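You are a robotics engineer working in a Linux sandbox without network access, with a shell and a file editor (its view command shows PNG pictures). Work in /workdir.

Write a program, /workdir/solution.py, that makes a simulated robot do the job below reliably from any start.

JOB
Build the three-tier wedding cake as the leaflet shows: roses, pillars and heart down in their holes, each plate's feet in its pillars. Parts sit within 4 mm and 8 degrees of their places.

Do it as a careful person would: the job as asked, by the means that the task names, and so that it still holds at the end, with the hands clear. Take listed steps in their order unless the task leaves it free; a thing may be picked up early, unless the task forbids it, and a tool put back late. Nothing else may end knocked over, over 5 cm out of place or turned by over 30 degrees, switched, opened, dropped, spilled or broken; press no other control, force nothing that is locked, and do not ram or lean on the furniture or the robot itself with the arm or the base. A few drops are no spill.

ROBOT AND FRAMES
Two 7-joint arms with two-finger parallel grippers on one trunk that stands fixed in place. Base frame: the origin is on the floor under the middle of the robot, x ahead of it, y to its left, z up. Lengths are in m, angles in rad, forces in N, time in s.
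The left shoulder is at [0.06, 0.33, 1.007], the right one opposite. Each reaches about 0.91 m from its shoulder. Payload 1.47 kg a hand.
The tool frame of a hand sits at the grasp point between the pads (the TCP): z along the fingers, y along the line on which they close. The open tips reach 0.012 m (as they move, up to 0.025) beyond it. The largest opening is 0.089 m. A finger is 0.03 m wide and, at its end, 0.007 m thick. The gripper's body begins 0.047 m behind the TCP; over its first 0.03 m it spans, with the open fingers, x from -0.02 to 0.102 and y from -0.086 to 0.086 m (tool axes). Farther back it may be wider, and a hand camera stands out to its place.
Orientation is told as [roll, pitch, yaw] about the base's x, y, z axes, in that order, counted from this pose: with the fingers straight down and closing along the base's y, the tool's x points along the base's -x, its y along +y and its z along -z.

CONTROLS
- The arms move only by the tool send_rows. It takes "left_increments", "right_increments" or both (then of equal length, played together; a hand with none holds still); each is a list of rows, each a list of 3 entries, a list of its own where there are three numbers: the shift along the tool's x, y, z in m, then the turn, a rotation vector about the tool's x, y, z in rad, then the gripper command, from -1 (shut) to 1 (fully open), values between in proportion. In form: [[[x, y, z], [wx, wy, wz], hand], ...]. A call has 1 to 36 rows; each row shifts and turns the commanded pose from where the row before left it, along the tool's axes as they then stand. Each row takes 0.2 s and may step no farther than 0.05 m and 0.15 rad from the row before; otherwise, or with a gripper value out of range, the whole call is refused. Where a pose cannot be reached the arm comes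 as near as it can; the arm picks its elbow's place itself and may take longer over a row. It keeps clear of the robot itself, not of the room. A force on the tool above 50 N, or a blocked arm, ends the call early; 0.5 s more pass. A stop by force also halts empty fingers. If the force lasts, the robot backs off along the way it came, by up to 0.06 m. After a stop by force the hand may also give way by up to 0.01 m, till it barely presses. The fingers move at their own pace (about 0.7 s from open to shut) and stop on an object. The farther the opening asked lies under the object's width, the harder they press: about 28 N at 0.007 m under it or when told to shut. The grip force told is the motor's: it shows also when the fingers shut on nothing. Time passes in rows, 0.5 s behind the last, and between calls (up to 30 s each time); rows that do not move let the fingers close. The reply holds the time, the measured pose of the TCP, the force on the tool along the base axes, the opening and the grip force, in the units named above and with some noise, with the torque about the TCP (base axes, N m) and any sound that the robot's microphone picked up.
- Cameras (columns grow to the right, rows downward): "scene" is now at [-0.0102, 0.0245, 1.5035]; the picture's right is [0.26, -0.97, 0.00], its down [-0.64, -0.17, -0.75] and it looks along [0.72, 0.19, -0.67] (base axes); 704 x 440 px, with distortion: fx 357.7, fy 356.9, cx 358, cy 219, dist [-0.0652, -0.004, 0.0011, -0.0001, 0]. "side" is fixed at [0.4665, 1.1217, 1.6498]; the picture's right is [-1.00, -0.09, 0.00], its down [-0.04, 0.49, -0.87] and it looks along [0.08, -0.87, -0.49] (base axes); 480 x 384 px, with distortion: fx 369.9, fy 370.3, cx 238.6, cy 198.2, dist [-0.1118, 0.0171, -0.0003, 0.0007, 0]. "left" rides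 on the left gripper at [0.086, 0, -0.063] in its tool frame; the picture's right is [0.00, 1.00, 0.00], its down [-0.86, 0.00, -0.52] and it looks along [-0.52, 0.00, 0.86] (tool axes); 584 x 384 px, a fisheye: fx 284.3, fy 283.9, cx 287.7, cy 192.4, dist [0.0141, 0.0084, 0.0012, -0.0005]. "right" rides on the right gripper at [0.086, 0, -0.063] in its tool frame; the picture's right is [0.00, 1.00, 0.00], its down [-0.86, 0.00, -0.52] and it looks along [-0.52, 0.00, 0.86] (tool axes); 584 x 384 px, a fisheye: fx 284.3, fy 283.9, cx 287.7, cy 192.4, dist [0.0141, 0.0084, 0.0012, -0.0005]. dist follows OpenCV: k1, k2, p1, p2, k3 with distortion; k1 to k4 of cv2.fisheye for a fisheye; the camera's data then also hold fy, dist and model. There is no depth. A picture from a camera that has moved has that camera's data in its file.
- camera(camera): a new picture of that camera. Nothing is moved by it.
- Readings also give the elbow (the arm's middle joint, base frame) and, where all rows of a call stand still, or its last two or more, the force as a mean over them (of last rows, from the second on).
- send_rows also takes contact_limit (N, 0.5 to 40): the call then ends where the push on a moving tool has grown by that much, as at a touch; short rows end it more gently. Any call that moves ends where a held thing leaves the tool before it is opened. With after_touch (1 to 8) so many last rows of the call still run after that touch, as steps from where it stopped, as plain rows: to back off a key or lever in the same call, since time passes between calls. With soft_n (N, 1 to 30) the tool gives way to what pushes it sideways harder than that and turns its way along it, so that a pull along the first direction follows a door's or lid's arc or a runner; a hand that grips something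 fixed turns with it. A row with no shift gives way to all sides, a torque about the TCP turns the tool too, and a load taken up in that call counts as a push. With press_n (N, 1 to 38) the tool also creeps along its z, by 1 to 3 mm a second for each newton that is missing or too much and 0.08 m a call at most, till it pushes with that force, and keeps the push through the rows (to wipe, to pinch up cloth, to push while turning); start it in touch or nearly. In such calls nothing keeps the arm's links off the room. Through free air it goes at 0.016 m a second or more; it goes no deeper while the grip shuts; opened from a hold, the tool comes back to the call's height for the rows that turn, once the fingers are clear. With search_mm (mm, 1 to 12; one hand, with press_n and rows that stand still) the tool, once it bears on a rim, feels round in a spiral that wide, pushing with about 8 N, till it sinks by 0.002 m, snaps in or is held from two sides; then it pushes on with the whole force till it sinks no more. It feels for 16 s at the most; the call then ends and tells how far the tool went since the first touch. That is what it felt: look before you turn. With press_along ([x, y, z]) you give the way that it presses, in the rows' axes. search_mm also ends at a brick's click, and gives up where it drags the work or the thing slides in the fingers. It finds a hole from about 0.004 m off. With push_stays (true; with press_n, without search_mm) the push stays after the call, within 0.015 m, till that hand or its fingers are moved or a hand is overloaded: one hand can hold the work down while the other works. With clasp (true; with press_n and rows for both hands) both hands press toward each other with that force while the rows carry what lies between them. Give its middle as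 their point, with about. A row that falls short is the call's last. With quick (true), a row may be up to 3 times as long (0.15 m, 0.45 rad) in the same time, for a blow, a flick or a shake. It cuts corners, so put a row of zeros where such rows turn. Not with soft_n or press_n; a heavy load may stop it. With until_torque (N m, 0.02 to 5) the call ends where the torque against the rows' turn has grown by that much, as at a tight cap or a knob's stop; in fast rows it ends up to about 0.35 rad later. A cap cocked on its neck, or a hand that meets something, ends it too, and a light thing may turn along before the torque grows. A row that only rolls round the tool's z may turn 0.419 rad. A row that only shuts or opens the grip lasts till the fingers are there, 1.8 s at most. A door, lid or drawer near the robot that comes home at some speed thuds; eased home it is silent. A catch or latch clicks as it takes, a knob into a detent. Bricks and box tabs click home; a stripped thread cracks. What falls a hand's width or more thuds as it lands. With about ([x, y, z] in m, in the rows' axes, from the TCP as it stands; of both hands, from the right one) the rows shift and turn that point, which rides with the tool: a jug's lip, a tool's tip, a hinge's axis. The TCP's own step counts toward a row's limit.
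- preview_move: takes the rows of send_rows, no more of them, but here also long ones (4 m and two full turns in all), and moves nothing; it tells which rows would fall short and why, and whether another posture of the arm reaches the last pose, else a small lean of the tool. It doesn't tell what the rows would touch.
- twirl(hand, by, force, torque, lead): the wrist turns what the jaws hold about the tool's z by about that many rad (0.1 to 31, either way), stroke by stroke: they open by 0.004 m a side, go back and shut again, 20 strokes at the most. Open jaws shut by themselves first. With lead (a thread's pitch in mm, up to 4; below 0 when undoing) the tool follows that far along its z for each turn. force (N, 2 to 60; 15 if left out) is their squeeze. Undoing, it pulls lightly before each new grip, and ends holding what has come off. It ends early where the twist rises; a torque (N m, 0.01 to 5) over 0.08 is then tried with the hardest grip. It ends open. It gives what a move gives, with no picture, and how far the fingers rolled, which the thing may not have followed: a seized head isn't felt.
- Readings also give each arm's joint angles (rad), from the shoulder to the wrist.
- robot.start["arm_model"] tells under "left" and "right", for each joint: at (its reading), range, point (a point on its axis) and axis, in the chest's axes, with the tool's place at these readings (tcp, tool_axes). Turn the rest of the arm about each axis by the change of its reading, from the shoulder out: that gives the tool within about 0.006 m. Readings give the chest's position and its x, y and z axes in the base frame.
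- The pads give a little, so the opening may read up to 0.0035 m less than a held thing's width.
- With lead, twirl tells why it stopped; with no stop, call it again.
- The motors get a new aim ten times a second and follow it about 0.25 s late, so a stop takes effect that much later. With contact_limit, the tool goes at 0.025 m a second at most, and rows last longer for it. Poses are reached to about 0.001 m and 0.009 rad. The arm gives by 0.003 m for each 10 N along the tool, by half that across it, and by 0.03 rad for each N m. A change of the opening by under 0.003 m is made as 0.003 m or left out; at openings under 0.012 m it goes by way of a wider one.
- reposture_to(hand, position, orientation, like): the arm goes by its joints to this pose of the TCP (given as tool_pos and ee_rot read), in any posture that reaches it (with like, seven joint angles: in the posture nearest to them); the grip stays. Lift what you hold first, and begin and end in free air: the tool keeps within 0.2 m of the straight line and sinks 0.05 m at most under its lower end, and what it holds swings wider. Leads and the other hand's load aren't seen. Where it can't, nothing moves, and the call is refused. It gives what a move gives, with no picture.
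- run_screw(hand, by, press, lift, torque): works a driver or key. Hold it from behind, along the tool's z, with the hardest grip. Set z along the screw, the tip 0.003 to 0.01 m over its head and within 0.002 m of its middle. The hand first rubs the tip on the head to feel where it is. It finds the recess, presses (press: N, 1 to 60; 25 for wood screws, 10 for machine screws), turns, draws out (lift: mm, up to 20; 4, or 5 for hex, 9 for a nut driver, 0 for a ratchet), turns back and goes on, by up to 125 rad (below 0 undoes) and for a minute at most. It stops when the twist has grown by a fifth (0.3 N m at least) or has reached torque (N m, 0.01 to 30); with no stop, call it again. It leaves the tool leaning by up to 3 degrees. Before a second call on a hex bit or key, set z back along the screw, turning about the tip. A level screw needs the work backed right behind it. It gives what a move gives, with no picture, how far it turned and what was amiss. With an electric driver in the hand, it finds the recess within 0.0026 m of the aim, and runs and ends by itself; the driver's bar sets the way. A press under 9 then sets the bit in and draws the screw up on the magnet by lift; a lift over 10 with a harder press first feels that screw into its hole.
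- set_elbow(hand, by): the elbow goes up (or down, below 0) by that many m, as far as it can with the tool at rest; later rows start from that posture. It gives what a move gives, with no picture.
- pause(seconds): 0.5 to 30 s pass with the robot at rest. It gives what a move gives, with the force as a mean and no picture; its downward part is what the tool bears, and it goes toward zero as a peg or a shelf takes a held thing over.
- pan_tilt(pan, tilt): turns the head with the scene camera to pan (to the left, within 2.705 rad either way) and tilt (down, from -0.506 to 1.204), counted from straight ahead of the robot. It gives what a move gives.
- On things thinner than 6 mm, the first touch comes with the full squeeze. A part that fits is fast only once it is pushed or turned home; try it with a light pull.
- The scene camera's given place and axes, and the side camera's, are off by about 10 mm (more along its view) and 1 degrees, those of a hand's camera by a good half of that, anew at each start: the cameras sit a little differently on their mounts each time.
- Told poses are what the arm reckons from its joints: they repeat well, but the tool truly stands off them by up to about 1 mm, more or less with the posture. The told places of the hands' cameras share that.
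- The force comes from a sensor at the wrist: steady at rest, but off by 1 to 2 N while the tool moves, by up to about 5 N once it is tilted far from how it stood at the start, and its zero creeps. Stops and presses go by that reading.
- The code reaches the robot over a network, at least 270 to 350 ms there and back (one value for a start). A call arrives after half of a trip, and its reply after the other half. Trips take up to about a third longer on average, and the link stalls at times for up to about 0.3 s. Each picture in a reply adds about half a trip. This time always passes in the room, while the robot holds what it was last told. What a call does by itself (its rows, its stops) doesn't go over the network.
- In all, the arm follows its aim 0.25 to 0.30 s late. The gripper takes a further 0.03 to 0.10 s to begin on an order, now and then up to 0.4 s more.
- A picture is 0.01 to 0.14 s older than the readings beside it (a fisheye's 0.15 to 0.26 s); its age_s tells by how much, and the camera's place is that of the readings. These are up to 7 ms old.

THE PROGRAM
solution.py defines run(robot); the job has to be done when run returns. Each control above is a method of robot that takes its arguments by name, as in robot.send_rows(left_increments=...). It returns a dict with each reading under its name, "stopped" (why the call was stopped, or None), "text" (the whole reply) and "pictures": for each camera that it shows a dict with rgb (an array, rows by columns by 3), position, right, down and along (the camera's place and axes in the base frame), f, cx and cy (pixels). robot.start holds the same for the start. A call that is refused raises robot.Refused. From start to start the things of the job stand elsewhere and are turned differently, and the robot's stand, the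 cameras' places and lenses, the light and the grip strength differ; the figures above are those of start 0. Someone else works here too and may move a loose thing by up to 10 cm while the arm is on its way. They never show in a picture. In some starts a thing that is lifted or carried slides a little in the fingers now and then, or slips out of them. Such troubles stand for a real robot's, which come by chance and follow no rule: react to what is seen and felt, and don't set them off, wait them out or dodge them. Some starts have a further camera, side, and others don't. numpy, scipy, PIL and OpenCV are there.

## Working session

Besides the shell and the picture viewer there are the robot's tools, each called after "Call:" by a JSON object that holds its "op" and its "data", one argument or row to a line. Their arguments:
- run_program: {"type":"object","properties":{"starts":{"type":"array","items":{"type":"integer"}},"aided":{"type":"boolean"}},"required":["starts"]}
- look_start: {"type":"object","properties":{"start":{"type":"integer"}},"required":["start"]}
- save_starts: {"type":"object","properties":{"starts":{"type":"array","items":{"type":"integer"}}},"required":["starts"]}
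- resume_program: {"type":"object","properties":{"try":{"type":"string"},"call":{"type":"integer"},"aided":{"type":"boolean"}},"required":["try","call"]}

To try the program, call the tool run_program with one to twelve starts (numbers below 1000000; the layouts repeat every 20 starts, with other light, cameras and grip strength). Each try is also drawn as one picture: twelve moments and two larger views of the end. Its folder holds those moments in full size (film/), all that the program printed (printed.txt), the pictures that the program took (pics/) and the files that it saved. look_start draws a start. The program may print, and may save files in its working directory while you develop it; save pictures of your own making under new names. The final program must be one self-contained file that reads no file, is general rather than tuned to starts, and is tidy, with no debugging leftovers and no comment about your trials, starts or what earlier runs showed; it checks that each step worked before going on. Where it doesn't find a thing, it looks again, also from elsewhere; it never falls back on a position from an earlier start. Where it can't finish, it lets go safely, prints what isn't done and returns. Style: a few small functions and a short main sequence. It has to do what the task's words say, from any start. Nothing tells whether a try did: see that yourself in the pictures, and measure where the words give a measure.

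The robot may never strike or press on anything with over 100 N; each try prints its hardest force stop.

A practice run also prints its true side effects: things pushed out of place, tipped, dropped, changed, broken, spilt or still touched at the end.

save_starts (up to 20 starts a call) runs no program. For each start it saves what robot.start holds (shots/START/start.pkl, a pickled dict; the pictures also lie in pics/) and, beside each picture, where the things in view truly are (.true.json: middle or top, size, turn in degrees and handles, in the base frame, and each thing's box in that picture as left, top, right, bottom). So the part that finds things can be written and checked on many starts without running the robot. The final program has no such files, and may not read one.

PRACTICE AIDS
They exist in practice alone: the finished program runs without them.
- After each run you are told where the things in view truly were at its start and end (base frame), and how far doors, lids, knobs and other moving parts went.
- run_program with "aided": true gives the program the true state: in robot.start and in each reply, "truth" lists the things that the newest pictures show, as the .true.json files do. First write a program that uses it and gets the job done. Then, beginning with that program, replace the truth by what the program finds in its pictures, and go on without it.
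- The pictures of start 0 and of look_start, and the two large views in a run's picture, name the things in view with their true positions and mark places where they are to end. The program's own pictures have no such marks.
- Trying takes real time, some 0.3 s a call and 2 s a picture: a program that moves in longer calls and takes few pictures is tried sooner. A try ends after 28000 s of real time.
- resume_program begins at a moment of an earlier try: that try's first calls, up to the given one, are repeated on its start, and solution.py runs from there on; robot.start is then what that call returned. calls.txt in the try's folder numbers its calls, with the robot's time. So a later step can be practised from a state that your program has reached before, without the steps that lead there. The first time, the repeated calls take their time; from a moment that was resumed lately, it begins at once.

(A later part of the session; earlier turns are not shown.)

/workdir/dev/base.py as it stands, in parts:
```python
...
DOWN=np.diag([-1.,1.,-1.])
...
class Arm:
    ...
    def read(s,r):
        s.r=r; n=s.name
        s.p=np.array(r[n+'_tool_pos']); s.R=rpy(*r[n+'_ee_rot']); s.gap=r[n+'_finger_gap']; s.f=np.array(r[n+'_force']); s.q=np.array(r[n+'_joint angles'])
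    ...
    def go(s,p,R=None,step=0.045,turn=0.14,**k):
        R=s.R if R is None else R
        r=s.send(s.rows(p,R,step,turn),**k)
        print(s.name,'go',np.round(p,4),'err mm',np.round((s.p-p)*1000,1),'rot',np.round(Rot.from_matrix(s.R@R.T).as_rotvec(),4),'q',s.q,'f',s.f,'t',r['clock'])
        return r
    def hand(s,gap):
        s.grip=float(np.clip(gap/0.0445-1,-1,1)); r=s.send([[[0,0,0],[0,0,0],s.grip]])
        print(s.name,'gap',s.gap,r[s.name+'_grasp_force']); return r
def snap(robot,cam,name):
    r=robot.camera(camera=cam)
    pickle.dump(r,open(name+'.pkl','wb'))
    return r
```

Call:
{"op": "run_program", "data": {
  "starts": [18],
  "aided": true
}}

```text
start 18: the program ran to its end; ended at 37 s after 22 calls; force stops 0; side effects: none; picture: runs/003_start18/film.png
truly, at the start (base frame, m): bottom cake tier middle [0.777, 0.035, 0.779], turned -90.0 degrees; pink sugar rose middle [0.627, -0.37, 0.762], turned -90.0 degrees; pink sugar rose middle [0.627, -0.31, 0.762], turned -90.0 degrees; pink sugar rose middle [0.627, -0.25, 0.762], turned -90.0 degrees; pink sugar rose middle [0.627, -0.19, 0.762], turned -90.0 degrees; large red sugar rose middle [0.627, -0.13, 0.765], turned -90.0 degrees; long pillar middle [0.682, 0.21, 0.783], turned -90.0 degrees; long pillar middle [0.682, 0.272, 0.783], turned -90.0 degrees; long pillar middle [0.682, 0.334, 0.783], turned -90.0 degrees; long pillar middle [0.682, 0.396, 0.783], turned -90.0 degrees; middle cake tier middle [0.822, 0.3, 0.79], turned -90.0 degrees; small yellow sugar rose middle [0.697, -0.37, 0.76], turned -90.0 degrees; small yellow sugar rose middle [0.697, -0.31, 0.76], turned -90.0 degrees; small yellow sugar rose middle [0.697, -0.25, 0.76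], turned -90.0 degrees; small yellow sugar rose middle [0.697, -0.19, 0.76], turned -90.0 degrees; short pillar middle [0.617, 0.21, 0.773], turned -90.0 degrees
truly, at the end (base frame, m): bottom cake tier middle [0.777, 0.035, 0.779], turned -90.0 degrees; pink sugar rose middle [0.627, -0.37, 0.762], turned -90.0 degrees; pink sugar rose middle [0.627, -0.31, 0.762], turned -90.0 degrees; pink sugar rose middle [0.627, -0.25, 0.762], turned -90.0 degrees; pink sugar rose middle [0.627, -0.19, 0.762], turned -90.0 degrees; large red sugar rose middle [0.627, -0.13, 0.765], turned -90.0 degrees; long pillar middle [0.682, 0.21, 0.783], turned -90.0 degrees; long pillar middle [0.682, 0.272, 0.783], turned -90.0 degrees; long pillar middle [0.682, 0.334, 0.783], turned -90.0 degrees; long pillar middle [0.682, 0.396, 0.783], turned -90.0 degrees; middle cake tier middle [0.822, 0.3, 0.79], turned -90.0 degrees; small yellow sugar rose middle [0.697, -0.37, 0.76], turned -90.0 degrees; small yellow sugar rose middle [0.697, -0.31, 0.76], turned -90.0 degrees; small yellow sugar rose middle [0.697, -0.25, 0.76], turned -90.0 degrees; small yellow sugar rose middle [0.697, -0.19, 0.76], turned -90.0 degrees; short pillar middle [0.617, 0.21, 0.773], turned -90.0 degrees
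about the tool's z of: [0.698, -6.283]
chest position: [-0.0, 0.0, 1.007]
chest axes: [[1.0, 0.0, 0.0], [0.0, 1.0, 0.0], [0.0, 0.0, 1.0]]
head pan, tilt: [0.005, 0.785] ['stopped', 'text', 'clock', 'left_tool_pos', 'left_ee_rot', 'left_force', 'left_moment', 'left_finger_gap', 'left_grasp_force', 'left_joint angles', 'left_elbow', 'right_tool_pos', 'right_ee_rot', 'right_force', 'right_moment', 'right_finger_gap', 'right_grasp_force', 'right_joint angles', 'right_elbow', "left joints allow a turn about the tool's z of", 'chest position', 'chest axes', 'head pan, tilt', 'truth', 'pictures'] []
right go [ 0.6  -0.2   1.05] err mm [0.2 0.2 0.6] rot [-0.004  0.002 -0.005] q [ 1.161  0.998 -1.747  1.375  1.021  1.824  2.808] f [-0.7 -0.5  0.4] t 7.5
right go [ 0.8  -0.2   0.98] err mm [-0.6  1.3  1.1] rot [0.0027 0.002  0.0043] q [ 0.843  1.232 -1.548  1.101  1.386  1.272  2.852] f [-1.1 -0.1  0.7] t 9.5
right go [ 0.86 -0.15  0.96] err mm [-4.  -2.7  0.5] rot [-0.     0.002  0.004] q [ 0.635  1.391 -1.651  0.693  1.559  1.213  3.065] f [-0.7 -0.2  0.6] t 11.5
right go [ 0.86 -0.25  0.96] err mm [-0.2 -0.9 -0.4] rot [ 0.0026  0.002  -0.0014] q [ 0.613  1.372 -1.618  0.881  1.606  1.208  2.843] f [ 0.1 -0.3  0.2] t 13.8
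right go [ 0.76 -0.2   0.92] err mm [15.1 -9.2  7. ] rot [-0.0001 -0.099  -0.002 ] q [ 0.452  1.309 -1.536  0.517  1.415  1.682  3.067] f [-0.1 -0.1  0. ] t 16.6
right go [ 0.64 -0.17  0.86] err mm [-0.2  0.  -0.7] rot [-0.002 -0.002  0.004] q [ 1.157  1.356 -1.613  1.515  1.356  1.621  2.77 ] f [ 0.  -0.2  0.1] t 19.1
right go [ 0.64 -0.17  0.95] err mm [ 0.4 -0.4  0. ] rot [-0.003 -0.     0.004] q [ 1.105  1.23  -1.698  1.381  1.253  1.751  2.812] f [ 0.1 -0.1  0. ] t 21.4
right go [0.76  0.035 0.92 ] err mm [ -76.3 -129.7   19. ] rot [ 0.007  0.002 -0.002] q [ 0.892  1.375 -1.827  0.948  1.562  1.894  3.061] f [-0.2  0.1  0. ] t 23.1
right go [ 0.5  -0.4   1.05] err mm [1.1 0.1 0.7] rot [-0.003 -0.002 -0.   ] q [ 0.998  1.286 -2.143  1.815  1.112  2.019  2.133] f [-0.3  0.   0.2] t 27.2
left go [0.78 0.3  0.92] err mm [-18.3   4.2   6.6] rot [-0.    -0.002 -0.002] q [ 2.993 -1.194 -2.194  0.435 -0.862  1.677 -2.941] f [ 0.3 -0.2 -0.1] t 30.2
left go [0.62 0.3  0.9 ] err mm [0.  0.4 0.6] rot [ 0.004 -0.003  0.   ] q [ 2.178 -1.164 -1.548  1.679 -1.168  1.55  -2.426] f [ 0.2 -0.3  0. ] t 33.1
left go [0.45 0.5  1.05] err mm [-0.2  0.5 -1.2] rot [-0.007  0.002  0.002] q [ 1.419 -1.152 -1.042  1.902 -0.967  1.878 -2.749] f [-0.2 -0.3 -0.3] t 36.3
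```

```bash
cd /workdir; ls runs/003_start18 runs/003_start18/pics; cat runs/003_start18/calls.txt | head -30; head -40 runs/003_start18/printed.txt; cat > dev/show.py <<'E'
import sys,pickle,cv2,numpy as np
# show.py out scale cols files...
out,sc,cols=sys.argv[1],float(sys.argv[2]),int(sys.argv[3])
ims=[]
for f in sys.argv[4:]:
    if f.endswith('.pkl'):
        im=list(pickle.load(open(f,'rb'))['pictures'].values())[0]['rgb'][:,:,::-1].copy()
    else: im=cv2.imread(f)
    if im.shape[1]==584: im=im[::-1,::-1].copy()
    im=cv2.resize(im,None,fx=sc,fy=sc,interpolation=cv2.INTER_CUBIC)
    cv2.putText(im,f.split('/')[-1],(5,20),0,.6,(0,255,255),1)
    ims.append(im)
h=max(i.shape[0] for i in ims); w=max(i.shape[1] for i in ims)
ims=[cv2.copyMakeBorder(i,0,h-i.shape[0],0,w-i.shape[1],0) for i in ims]
while len(ims)%cols: ims.append(np.zeros_like(ims[0]))
cv2.imwrite(out,np.vstack([np.hstack(ims[i:i+cols]) for i in range(0,len(ims),cols)]))
E
D=runs/003_start18; python3 dev/show.py dev/m.png 1.5 2 $D/a0.pkl $D/a1.pkl $D/a2.pkl $D/a3.pkl;  python3 dev/show.py dev/m2.png 1.5 2 $D/a4.pkl $D/a5.pkl $D/a6.pkl $D/a7.pkl
```

```text
runs/003_start18:
a0.pkl
a1.pkl
a2.pkl
a3.pkl
a4.pkl
a5.pkl
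a6.pkl
a7.pkl
a8.pkl
calls.txt
film
film.png
pics
printed.txt
solution.py

runs/003_start18/pics:
000_left.json
000_left.png
000_right.json
000_right.png
000_scene.json
000_scene.png
000_side.json
000_side.png
005_right.json
005_right.png
007_right.json
007_right.png
010_right.json
010_right.png
012_right.json
012_right.png
015_right.json
015_right.png
018_right.json
018_right.png
022_left.json
022_left.png
025_left.json
025_left.png
027_scene.json
027_scene.png
1 2.4 s send_rows
2 7.5 s send_rows
3 9.5 s send_rows
4 9.9 s camera
5 11.5 s send_rows
6 11.9 s camera
7 13.8 s send_rows
8 14.3 s camera
9 16.6 s send_rows
10 17.0 s camera
11 19.1 s send_rows
12 19.6 s camera
13 21.4 s send_rows
14 23.1 s send_rows
15 23.4 s camera
16 27.2 s send_rows
17 30.2 s send_rows
18 30.7 s camera
19 33.1 s send_rows
20 33.6 s camera
21 36.3 s send_rows
22 36.7 s camera
left go [0.45 0.4  1.05] err mm [ 0.6 -0.5  0.4] rot [0. 0. 0.] q [ 1.1   -0.613 -0.976  2.059 -0.499  1.471 -2.868] f [ 0.3 -0.1 -0.1] t 2.4
clock: 2.4
left_tool_pos: [0.4506, 0.3995, 1.0504]
left_ee_rot: [0.0, 0.0, 0.0]
left_force: [0.3, -0.1, -0.1]
left_moment: [0.02, 0.04, 0.01]
left_finger_gap: 0.0887
left_grasp_force: 0.1
left_joint angles: [1.1, -0.613, -0.976, 2.059, -0.499, 1.471, -2.868]
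left_elbow: [0.0331, 0.479, 1.2642]
right_tool_pos: [0.441, -0.6777, 1.0095]
right_ee_rot: [0.0, 0.002, -0.002]
right_force: [-0.5, -0.3, 0.3]
right_moment: [0.02, -0.09, 0.02]
right_finger_gap: 0.0887
right_grasp_force: 0.0
right_joint angles: [-0.682, 0.133, -0.061, 1.758, 0.007, 1.253, 2.398]
right_elbow: [0.128, -0.39, 1.2898]
left joints allow a turn about the tool's z of: [0.698, -6.283]
chest position: [-0.0, 0.0, 1.007]
chest axes: [[1.0, 0.0, 0.0], [0.0, 1.0, 0.0], [0.0, 0.0, 1.0]]
head pan, tilt: [0.005, 0.785] ['stopped', 'text', 'clock', 'left_tool_pos', 'left_ee_rot', 'left_force', 'left_moment', 'left_finger_gap', 'left_grasp_force', 'left_joint angles', 'left_elbow', 'right_tool_pos', 'right_ee_rot', 'right_force', 'right_moment', 'right_finger_gap', 'right_grasp_force', 'right_joint angles', 'right_elbow', "left joints allow a turn about the tool's z of", 'chest position', 'chest axes', 'head pan, tilt', 'truth', 'pictures'] []
right go [ 0.6  -0.2   1.05] err mm [0.2 0.2 0.6] rot [-0.004  0.002 -0.005] q [ 1.161  0.998 -1.747  1.375  1.021  1.824  2.808] f [-0.7 -0.5  0.4] t 7.5
right go [ 0.8  -0.2   0.98] err mm [-0.6  1.3  1.1] rot [0.0027 0.002  0.0043] q [ 0.843  1.232 -1.548  1.101  1.386  1.272  2.852] f [-1.1 -0.1  0.7] t 9.5
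right go [ 0.86 -0.15  0.96] err mm [-4.  -2.7  0.5] rot [-0.     0.002  0.004] q [ 0.635  1.391 -1.651  0.693  1.559  1.213  3.065] f [-0.7 -0.2  0.6] t 11.5
right go [ 0.86 -0.25  0.96] err mm [-0.2 -0.9 -0.4] rot [ 0.0026  0.002  -0.0014] q [ 0.613  1.372 -1.618  0.881  1.606  1.208  2.843] f [ 0.1 -0.3  0.2] t 13.8
right go [ 0.76 -0.2   0.92] err mm [15.1 -9.2  7. ] rot [-0.0001 -0.099  -0.002 ] q [ 0.452  1.309 -1.536  0.517  1.415  1.682  3.067] f [-0.1 -0.1  0. ] t 16.6
right go [ 0.64 -0.17  0.86] err mm [-0.2  0.  -0.7] rot [-0.002 -0.002  0.004] q [ 1.157  1.356 -1.613  1.515  1.356  1.621  2.77 ] f [ 0.  -0.2  0.1] t 19.1
right go [ 0.64 -0.17  0.95] err mm [ 0.4 -0.4  0. ] rot [-0.003 -0.     0.004] q [ 1.105  1.23  -1.698  1.381  1.253  1.751  2.812] f [ 0.1 -0.1  0. ] t 21.4
right go [0.76  0.035 0.92 ] err mm [ -76.3 -129.7   19. ] rot [ 0.007  0.002 -0.002] q [ 0.892  1.375 -1.827  0.948  1.562  1.894  3.061] f [-0.2  0.1  0. ] t 23.1
right go [ 0.5  -0.4   1.05] err mm [1.1 0.1 0.7] rot [-0.003 -0.002 -0.   ] q [ 0.998  1.286 -2.143  1.815  1.112  2.019  2.133] f [-0.3  0.   0.2] t 27.2
left go [0.78 0.3  0.92] err mm [-18.3   4.2   6.6] rot [-0.    -0.002 -0.002] q [ 2.993 -1.194 -2.194  0.435 -0.862  1.677 -2.941] f [ 0.3 -0.2 -0.1] t 30.2
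left go [0.62 0.3  0.9 ] err mm [0.  0.4 0.6] rot [ 0.004 -0.003  0.   ] q [ 2.178 -1.164 -1.548  1.679 -1.168  1.55  -2.426] f [ 0.2 -0.3  0. ] t 33.1
left go [0.45 0.5  1.05] err mm [-0.2  0.5 -1.2] rot [-0.007  0.002  0.002] q [ 1.419 -1.152 -1.042  1.902 -0.967  1.878 -2.749] f [-0.2 -0.3 -0.3] t 36.3
```

View /workdir/dev/m.png

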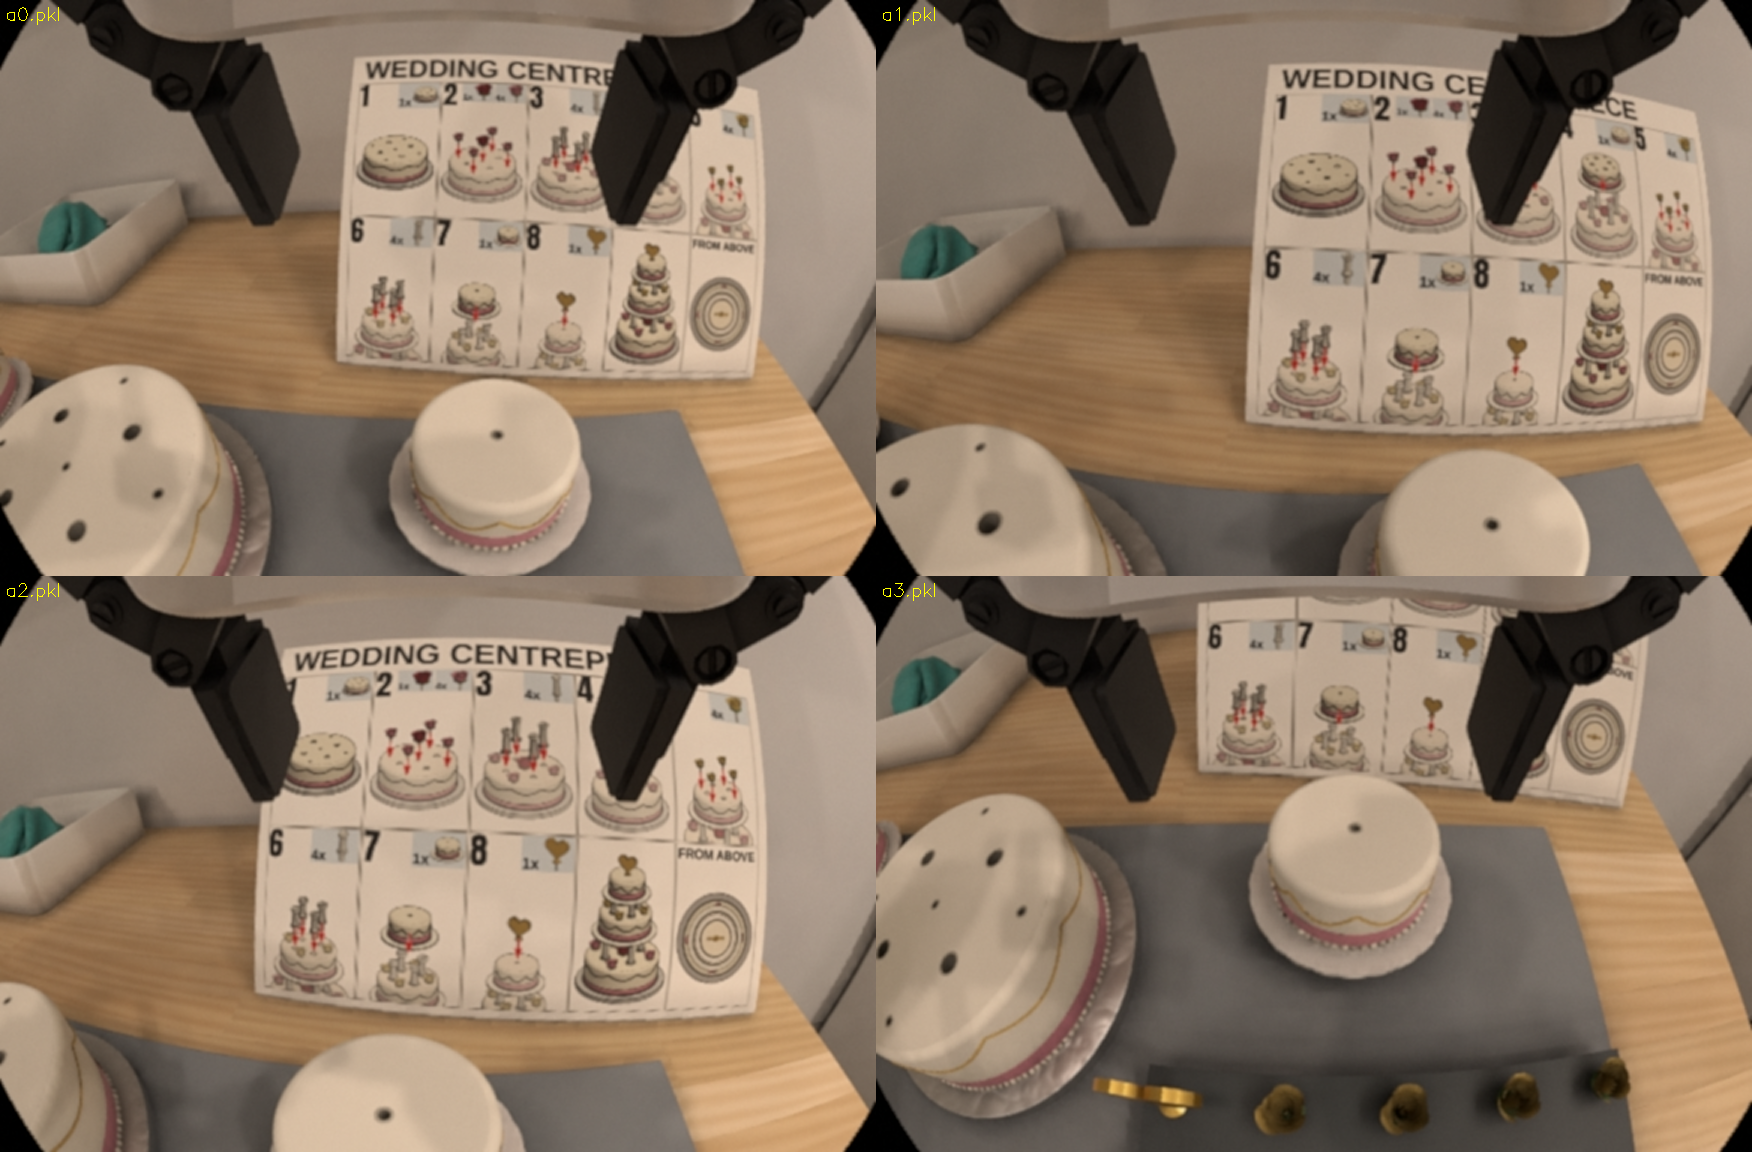

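View /workdir/dev/m2.png

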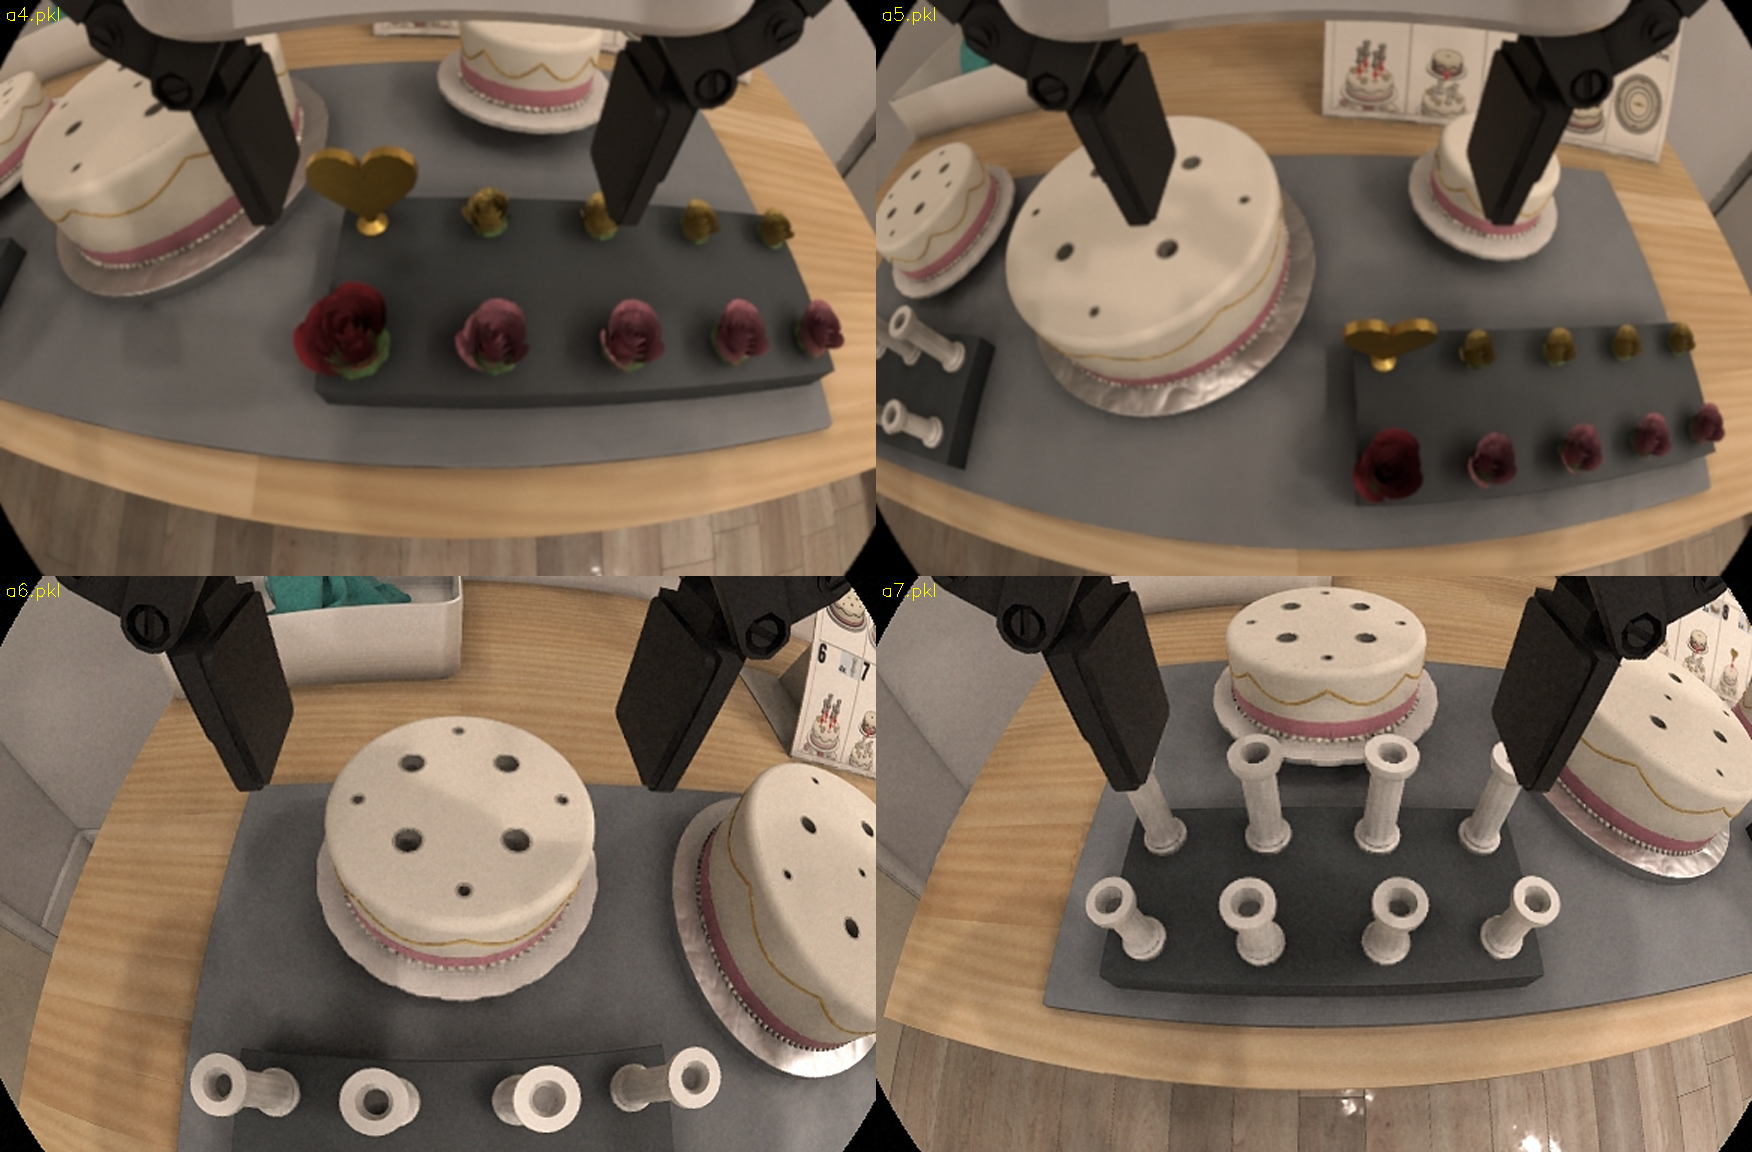

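View /workdir/runs/003_start18/film.png

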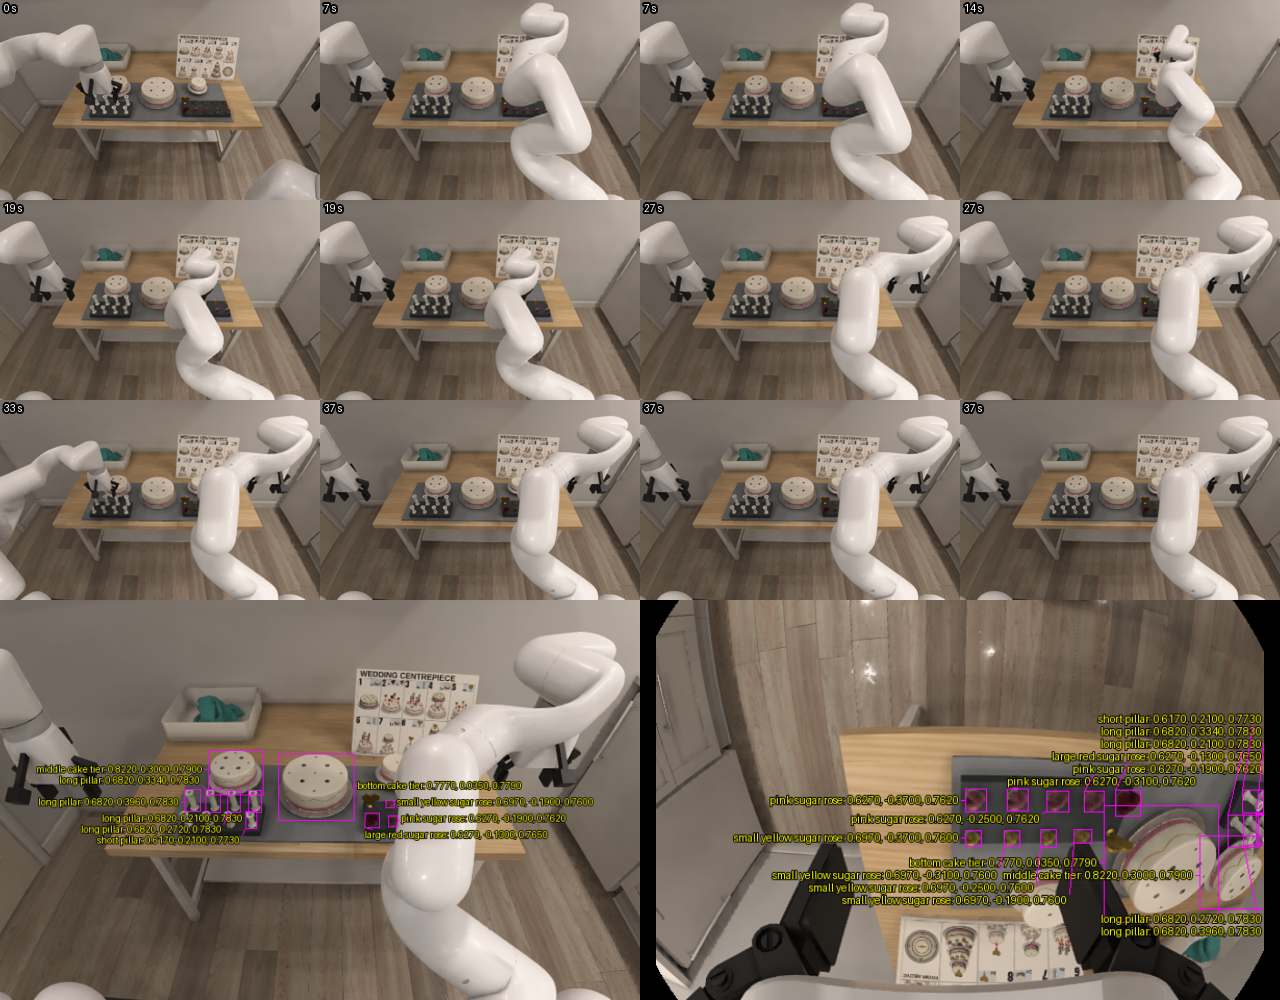

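```bash
cd /workdir; python3 - <<'E'
import pickle
for n in ['a3','a4','a7']:
    r=pickle.load(open(f'runs/003_start18/{n}.pkl','rb'))
    print(n,[(t['name'],t['centre']) for t in r['truth']] if isinstance(r['truth'],list) else r['truth'])
    print({k:v for k,v in list(r['pictures'].values())[0].items() if k!='rgb'})
print(r['text'])
E
cat >> dev/base.py <<'E'
def aim(head,tilt,roll=0.):
    c,s,ch,sh=np.cos(tilt),np.sin(tilt),np.cos(head),np.sin(head)
    return np.array([[c*ch,sh,s*ch],[c*sh,-ch,s*sh],[s,0,-c]])@Rot.from_rotvec([0,0,roll]).as_matrix()
def rod(a,t):
    K=np.array([[0,-a[2],a[1]],[a[2],0,-a[0]],[-a[1],a[0],0]])
    return np.eye(3)+np.sin(t)*K+(1-np.cos(t))*K@K
class Kin:
    def __init__(s,start,name):
        m=start['arm_model'][name]; C=np.array(start['chest axes']).T; o=np.array(start['chest position'])
        s.at=np.array(m['at']); s.lim=np.array(m['range']); s.pt=np.array(m['point'])@C.T+o
        s.ax=np.array(m['axis'])@C.T; s.ax/=np.linalg.norm(s.ax,axis=1)[:,None]
        s.tcp=C@m['tcp']+o; s.R=Rot.from_matrix(C@np.array(m['tool_axes']).T).as_matrix()
    def fk(s,q):
        R=np.eye(3); t=np.zeros(3); P=[];A=[]
        for i in range(7):
            P.append(R@s.pt[i]+t); A.append(R@s.ax[i])
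            Ri=rod(s.ax[i],q[i]-s.at[i]); t=t+R@(s.pt[i]-Ri@s.pt[i]); R=R@Ri
        return R@s.tcp+t,R@s.R,np.array(P),np.array(A)
    def ik(s,p,R,q0,pref=None,it=100):
        q=np.array(q0,float)
        for k in range(it):
            pp,RR,P,A=s.fk(q)
            e=np.r_[p-pp,0.3*Rot.from_matrix(R@RR.T).as_rotvec()]
            J=np.vstack([np.cross(A,pp-P).T,0.3*A.T])
            Ji=J.T@np.linalg.inv(J@J.T+1e-4*np.eye(6))
            d=Ji@e
            if pref is not None and k<it*0.6: d+=(np.eye(7)-Ji@J)@(pref-q)*0.2
            elif np.linalg.norm(e)<1e-5: break
            d*=min(1,0.3/max(1e-9,np.abs(d).max()))
            q=np.clip(q+d,s.lim[:,0]+.03,s.lim[:,1]-.03)
        return q,np.linalg.norm(e)
E
cat > dev/t1.py <<'E'
import sys; sys.path.insert(0,'dev')
from base import *
np.set_printoptions(precision=3,suppress=True,linewidth=200)
st=pickle.load(open('shots/18/start.pkl','rb'))
for n,sg in (('left',1),('right',-1)):
    K=Kin(st,n)
    p,R,P,A=K.fk(np.zeros(7)); print(n,p,'\n',R,'\n',P,'\n',A)
    q=K.at.copy(); 
    for q0 in ([0,0,0,1.5,0,0.5,0],):
        for tilt in (0,30,60,90):
            q,e=K.ik(np.array([0.62,sg*0.3,0.9]),aim(0,np.radians(tilt)),q0,np.array(q0)); print(tilt,q,e,K.fk(q)[2][3:5].ravel())
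E
python3 dev/t1.py
```

```text
a3 [('bottom cake tier', [0.777, 0.035, 0.779]), ('pink sugar rose', [0.627, -0.37, 0.762]), ('pink sugar rose', [0.627, -0.31, 0.762]), ('pink sugar rose', [0.627, -0.25, 0.762]), ('pink sugar rose', [0.627, -0.19, 0.762]), ('large red sugar rose', [0.627, -0.13, 0.765]), ('long pillar', [0.682, 0.21, 0.783]), ('long pillar', [0.682, 0.272, 0.783]), ('long pillar', [0.682, 0.334, 0.783]), ('long pillar', [0.682, 0.396, 0.783]), ('middle cake tier', [0.822, 0.3, 0.79]), ('small yellow sugar rose', [0.697, -0.37, 0.76]), ('small yellow sugar rose', [0.697, -0.31, 0.76]), ('small yellow sugar rose', [0.697, -0.25, 0.76]), ('small yellow sugar rose', [0.697, -0.19, 0.76]), ('short pillar', [0.617, 0.21, 0.773])]
{'position': array([ 0.6841, -0.2083,  0.9812]), 'right': array([0.0012, 1.    , 0.    ]), 'down': array([ 0.8001, -0.001 ,  0.5998]), 'along': array([ 5.998e-01, -7.000e-04, -8.001e-01]), 'f': 284.3, 'cx': 287.7, 'cy': 192.4, 'fy': 283.9, 'dist': array([ 0.0141,  0.0084,  0.0012, -0.0005]), 'model': 'fisheye', 'age_s': 0.199}
a4 [('bottom cake tier', [0.777, 0.035, 0.779]), ('pink sugar rose', [0.627, -0.37, 0.762]), ('pink sugar rose', [0.627, -0.31, 0.762]), ('pink sugar rose', [0.627, -0.25, 0.762]), ('pink sugar rose', [0.627, -0.19, 0.762]), ('large red sugar rose', [0.627, -0.13, 0.765]), ('long pillar', [0.682, 0.21, 0.783]), ('long pillar', [0.682, 0.272, 0.783]), ('long pillar', [0.682, 0.334, 0.783]), ('long pillar', [0.682, 0.396, 0.783]), ('middle cake tier', [0.822, 0.3, 0.79]), ('small yellow sugar rose', [0.697, -0.37, 0.76]), ('small yellow sugar rose', [0.697, -0.31, 0.76]), ('small yellow sugar rose', [0.697, -0.25, 0.76]), ('small yellow sugar rose', [0.697, -0.19, 0.76]), ('short pillar', [0.617, 0.21, 0.773])]
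{'position': array([ 0.5549, -0.17  ,  0.9229]), 'right': array([-0.0033,  1.    , -0.0018]), 'down': array([0.8553, 0.0038, 0.5182]), 'along': array([ 5.182e-01,  2.000e-04, -8.553e-01]), 'f': 284.3, 'cx': 287.7, 'cy': 192.4, 'fy': 283.9, 'dist': array([ 0.0141,  0.0084,  0.0012, -0.0005]), 'model': 'fisheye', 'age_s': 0.182}
a7 [('bottom cake tier', [0.777, 0.035, 0.779]), ('pink sugar rose', [0.627, -0.37, 0.762]), ('pink sugar rose', [0.627, -0.31, 0.762]), ('pink sugar rose', [0.627, -0.25, 0.762]), ('pink sugar rose', [0.627, -0.19, 0.762]), ('large red sugar rose', [0.627, -0.13, 0.765]), ('long pillar', [0.682, 0.21, 0.783]), ('long pillar', [0.682, 0.272, 0.783]), ('long pillar', [0.682, 0.334, 0.783]), ('long pillar', [0.682, 0.396, 0.783]), ('middle cake tier', [0.822, 0.3, 0.79]), ('small yellow sugar rose', [0.697, -0.37, 0.76]), ('small yellow sugar rose', [0.697, -0.31, 0.76]), ('small yellow sugar rose', [0.697, -0.25, 0.76]), ('small yellow sugar rose', [0.697, -0.19, 0.76]), ('short pillar', [0.617, 0.21, 0.773])]
{'position': array([0.5342, 0.301 , 0.9633]), 'right': array([-9.0e-04,  1.0e+00,  2.6e-03]), 'down': array([ 8.566e-01, -6.000e-04,  5.160e-01]), 'along': array([ 0.516 ,  0.0027, -0.8566]), 'f': 284.3, 'cx': 287.7, 'cy': 192.4, 'fy': 283.9, 'dist': array([ 0.0141,  0.0084,  0.0012, -0.0005]), 'model': 'fisheye', 'age_s': 0.23}
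taken
left [-0.041  0.33   1.889] 
 [[-1.    -0.001 -0.   ]
 [ 0.001 -1.    -0.   ]
 [-0.    -0.     1.   ]] 
 [[ 0.06   0.33   1.007]
 [ 0.06   0.33   1.007]
 [ 0.06   0.33   1.3  ]
 [ 0.113  0.33   1.3  ]
 [ 0.035  0.33   1.642]
 [ 0.035  0.33   1.642]
 [-0.041  0.33   1.74 ]] 
 [[ 0.  0. -1.]
 [ 0.  1.  0.]
 [ 0. -0. -1.]
 [ 0.  1. -0.]
 [ 0.  0. -1.]
 [ 0.  1.  0.]
 [ 0.  0. -1.]]
0 [ 0.04   0.363  0.014  1.766 -0.006  1.013  0.057] 3.942848107064956e-07 [0.213 0.323 1.262 0.544 0.304 1.147]
30 [ 0.077  0.141 -0.03   2.306 -0.116  0.173  0.158] 4.393032636256628e-06 [0.153 0.324 1.29  0.432 0.312 1.076]
60 [ 0.102  0.329  0.004  2.544  0.132 -0.781 -0.042] 1.2935061008998366e-06 [0.204 0.315 1.267 0.368 0.297 0.958]
90 [ 0.092  0.818  0.002  2.361  0.094 -1.608  0.002] 9.67161948882225e-07 [0.309 0.307 1.169 0.373 0.3   0.824]
right [-0.041 -0.33   1.889] 
 [[-1. -0.  0.]
 [ 0. -1. -0.]
 [ 0. -0.  1.]] 
 [[ 0.06  -0.33   1.007]
 [ 0.06  -0.33   1.007]
 [ 0.06  -0.33   1.3  ]
 [ 0.112 -0.33   1.3  ]
 [ 0.035 -0.33   1.643]
 [ 0.035 -0.33   1.643]
 [-0.041 -0.33   1.74 ]] 
 [[ 0.  0.  1.]
 [ 0.  1.  0.]
 [ 0. -0.  1.]
 [ 0.  1.  0.]
 [-0. -0.  1.]
 [ 0.  1.  0.]
 [ 0. -0.  1.]]
0 [ 0.041  0.363  0.015  1.765 -0.006  1.014  0.058] 3.969937372648127e-07 [ 0.213 -0.323  1.262  0.544 -0.304  1.147]
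30 [ 0.078  0.141 -0.03   2.305 -0.117  0.173  0.159] 4.4088212013956755e-06 [ 0.153 -0.324  1.29   0.432 -0.312  1.076]
60 [ 0.104  0.329  0.004  2.543  0.133 -0.78  -0.042] 1.2902328241996412e-06 [ 0.203 -0.315  1.267  0.368 -0.297  0.958]
90 [ 0.093  0.817  0.003  2.36   0.094 -1.607  0.001] 9.660545853822338e-07 [ 0.308 -0.307  1.169  0.373 -0.3    0.824]
```

```bash
cd /workdir; cat >> dev/base.py <<'E'
def to_rpy(R): return [float(v) for v in Rot.from_matrix(R@DOWN).as_euler('xyz')]
NAT=np.array([0,0.3,0,2.0,0,0.,0])
def repo(A,p,R,like=None):
    K=Kin(A.robot.start,A.name); best=None
    seeds=[like] if like is not None else [NAT+[0,0,0,0,a,b,c] for a,b,c in ((0,0.3,0),(1.5,1,2.5),(-1.5,1,-2.5),(0,0.3,2.8),(0,0.3,-2.8),(1.5,1,-1.5),(-1.5,1,1.5),(1.5,1,1.5),(-1.5,1,-1.5),(2.9,1,0),(-2.9,1,0))]
    for s in seeds:
        q,e=K.ik(np.array(p),R,s,np.array(s))
        c=e*1e3+abs(q[2])*.5+np.sum(np.maximum(0,np.abs(q[[0,2,4,6]])-2.6))*5
        if best is None or c<best[0]: best=(c,q,e)
    try:
        r=A.robot.reposture_to(hand=A.name,position=list(map(float,p)),orientation=to_rpy(R),like=list(map(float,best[1]))); A.read(r)
        print(A.name,'repo',np.round(p,3),'ik',np.round(best[1],2),round(best[2],4),'got',A.q,np.round((A.p-p)*1000,1),r['stopped'],r['clock'])
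    except A.robot.Refused as e: print('refused',e)
E
cat dev/base.py > solution.py; cat >> solution.py <<'E'
def run(robot):
    R=Arm(robot,'right'); L=Arm(robot,'left'); d=np.radians
    repo(L,[0.72,0.52,0.95],aim(d(-35),d(45),np.pi))
    L.go([0.76,0.46,0.80]); snap(robot,'left','b0')
    L.go([0.81,0.45,0.80],aim(d(-35),d(50),np.pi)); snap(robot,'left','b1')
    L.go([0.72,0.52,0.95])
    repo(R,[0.72,-0.52,0.95],aim(d(35),d(45),np.pi))
    R.go([0.78,-0.42,0.80]); snap(robot,'right','b2')
    R.go([0.81,-0.32,0.82],aim(d(35),d(50),np.pi)); snap(robot,'right','b3')
    R.go([0.72,-0.52,0.95])
    R.go([0.57,-0.2,0.95],aim(0,d(45),np.pi))
    R.go([0.575,-0.16,0.80],aim(0,d(45),np.pi)); snap(robot,'right','b4')
    R.go([0.62,0.03,0.90],aim(d(20),d(45),np.pi))
    R.go([0.62,0.03,0.80],aim(d(20),d(45),np.pi)); snap(robot,'right','b5')
    R.go([0.57,-0.2,0.95],aim(0,d(45),np.pi))
    L.go([0.57,0.3,0.95],aim(0,d(45),np.pi))
    L.go([0.57,0.3,0.80],aim(0,d(45),np.pi)); snap(robot,'left','b6')
    L.go([0.57,0.3,1.0],aim(0,d(45),np.pi))
    repo(R,[0.62,-0.1,1.0],aim(0,d(60)))
    repo(L,[0.55,0.1,1.0],aim(d(-90),d(60),np.pi)); snap(robot,'left','b7')
    R.go([0.62,-0.1,1.0],aim(0,d(60),np.pi/2)); snap(robot,'left','b8')
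    R.hand(0.005); snap(robot,'left','b9')
E
```

```text
(no output)
```

Call:
{"op": "run_program", "data": {
  "starts": [18]
}}

```text
start 18: the program ran to its end; ended at 61 s after 30 calls; force stops 0; side effects: none; picture: runs/004_start18/film.png
truly, at the start (base frame, m): bottom cake tier middle [0.777, 0.035, 0.779], turned -90.0 degrees; pink sugar rose middle [0.627, -0.37, 0.762], turned -90.0 degrees; pink sugar rose middle [0.627, -0.31, 0.762], turned -90.0 degrees; pink sugar rose middle [0.627, -0.25, 0.762], turned -90.0 degrees; pink sugar rose middle [0.627, -0.19, 0.762], turned -90.0 degrees; large red sugar rose middle [0.627, -0.13, 0.765], turned -90.0 degrees; long pillar middle [0.682, 0.21, 0.783], turned -90.0 degrees; long pillar middle [0.682, 0.272, 0.783], turned -90.0 degrees; long pillar middle [0.682, 0.334, 0.783], turned -90.0 degrees; long pillar middle [0.682, 0.396, 0.783], turned -90.0 degrees; middle cake tier middle [0.822, 0.3, 0.79], turned -90.0 degrees; small yellow sugar rose middle [0.697, -0.37, 0.76], turned -90.0 degrees; small yellow sugar rose middle [0.697, -0.31, 0.76], turned -90.0 degrees; small yellow sugar rose middle [0.697, -0.25, 0.76], turned -90.0 degrees; small yellow sugar rose middle [0.697, -0.19, 0.76], turned -90.0 degrees; short pillar middle [0.617, 0.21, 0.773], turned -90.0 degrees
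truly, at the end (base frame, m): bottom cake tier middle [0.777, 0.035, 0.779], turned -90.0 degrees; pink sugar rose middle [0.627, -0.37, 0.762], turned -90.0 degrees; pink sugar rose middle [0.627, -0.31, 0.762], turned -90.0 degrees; pink sugar rose middle [0.627, -0.25, 0.762], turned -90.0 degrees; pink sugar rose middle [0.627, -0.19, 0.762], turned -90.0 degrees; large red sugar rose middle [0.627, -0.13, 0.765], turned -90.0 degrees; long pillar middle [0.682, 0.21, 0.783], turned -90.0 degrees; long pillar middle [0.682, 0.272, 0.783], turned -90.0 degrees; long pillar middle [0.682, 0.334, 0.783], turned -90.0 degrees; long pillar middle [0.682, 0.396, 0.783], turned -90.0 degrees; middle cake tier middle [0.822, 0.3, 0.79], turned -90.0 degrees; small yellow sugar rose middle [0.697, -0.37, 0.76], turned -90.0 degrees; small yellow sugar rose middle [0.697, -0.31, 0.76], turned -90.0 degrees; small yellow sugar rose middle [0.697, -0.25, 0.76], turned -90.0 degrees; small yellow sugar rose middle [0.697, -0.19, 0.76], turned -90.0 degrees; short pillar middle [0.617, 0.21, 0.773], turned -90.0 degrees
] q [-0.492  0.52   0.045  1.609  1.068  0.838  1.393] f [ 0.  -0.5 -0.1] t 12.4
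right repo [ 0.72 -0.52  0.95] ik [-0.45  0.53  0.01  1.57  0.95  0.85  1.5 ] 0.0 got [-0.442  0.529 -0.002  1.567  0.951  0.857  1.499] [0.5 0.4 0.7] None 14.7
right go [ 0.78 -0.42  0.8 ] err mm [ 0.5 -0.3  0.5] rot [-0.      0.0012 -0.0013] q [-0.305  0.848  0.117  1.475  1.11   0.539  1.37 ] f [-0.2 -0.2  0.7] t 16.7
right go [ 0.81 -0.32  0.82] err mm [-0.3 -1.5 -1.4] rot [ 0.0035 -0.0016 -0.0046] q [-0.211  0.864  0.225  1.45   1.23   0.396  1.344] f [-0.2  0.   0.4] t 19.6
right go [ 0.72 -0.52  0.95] err mm [0.8 2.3 1.4] rot [ 0.0011  0.0007 -0.0005] q [-0.508  0.522  0.07   1.609  1.061  0.834  1.398] f [-0.4 -0.1  0.4] t 23.1
right go [ 0.57 -0.2   0.95] err mm [-0.8 -0.2 -1.5] rot [-0.0035  0.0004  0.0005] q [ 0.173  0.115  0.403  2.218  1.799 -0.443  1.714] f [ 0.  -0.4 -0.1] t 26.3
right go [ 0.575 -0.16   0.8  ] err mm [-0.7 -0.8  1. ] rot [ 0.0021 -0.0016 -0.0009] q [ 0.195  0.559  0.426  2.353  0.901 -0.731  2.642] f [-0.4 -0.2  0.5] t 28.9
right go [0.62 0.03 0.9 ] err mm [-1.   0.  -0.4] rot [0.0052 0.0002 0.0019] q [ 0.461  0.632  0.433  1.616  1.805 -0.518  1.459] f [-0.4 -0.2  0.3] t 31.4
right go [0.62 0.03 0.8 ] err mm [ 0.2 -0.2  1.1] rot [-0.0051 -0.0004 -0.    ] q [ 0.532  0.773  0.316  1.806  1.159 -0.492  2.164] f [-0.8 -0.3  0.4] t 32.9
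right go [ 0.57 -0.2   0.95] err mm [ 1.7  0.5 -1.6] rot [0.0021 0.0004 0.0051] q [ 0.274  0.113  0.293  2.21   1.819 -0.421  1.695] f [-0.4 -0.4  0.2] t 36.7
left go [0.57 0.3  0.95] err mm [-1.2  1.3 -0.1] rot [-0.0014  0.0024 -0.0014] q [-0.534 -0.105  0.787  2.529  1.026 -0.14   2.351] f [ 0.3 -0.1  0.1] t 39.4
left go [0.57 0.3  0.8 ] err mm [ 0.1 -1.   0.2] rot [ 0.005   0.0004 -0.0021] q [-0.113  0.438  0.269  2.597  0.276 -0.689  2.934] f [ 0.1 -0.3  0.1] t 41.5
left go [0.57 0.3  1.  ] err mm [-0.1  0.8  0. ] rot [-0.0028 -0.0016 -0.0028] q [-0.644 -0.298  0.81   2.519  0.806  0.077  2.588] f [ 0.3 -0.3 -0.4] t 44.3
right repo [ 0.62 -0.1   1.  ] ik [ 0.25  0.08  0.17  2.13 -1.78  0.38  2.01] 0.0 got [ 0.305  0.084  0.117  2.131 -1.784  0.375  2.009] [ 0.2  0.8 -0.2] None 49.6
left repo [0.55 0.1  1.  ] ik [ 0.11  0.16 -0.03  2.01  1.17  1.22  1.06] 0.0 got [0.084 0.166 0.    2.012 1.166 1.222 1.056] [ 0.2 -0.6 -0.1] None 52.7
right go [ 0.62 -0.1   1.  ] err mm [ 1.3 -1.7  0.2] rot [ 0.005   0.0002 -0.0038] q [-0.84   1.346  1.796  2.251 -2.295  1.475  3.058] f [-0.5  0.   0.1] t 57.5
right gap 0.0041 0.1
```

```bash
cd /workdir; D=runs/004_start18; python3 dev/show.py dev/m.png 1.6 2 $D/b0.pkl $D/b1.pkl $D/b2.pkl $D/b3.pkl;  python3 dev/show.py dev/m2.png 1.3 2 $D/b[4-9].pkl
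```

```text
(no output)
```

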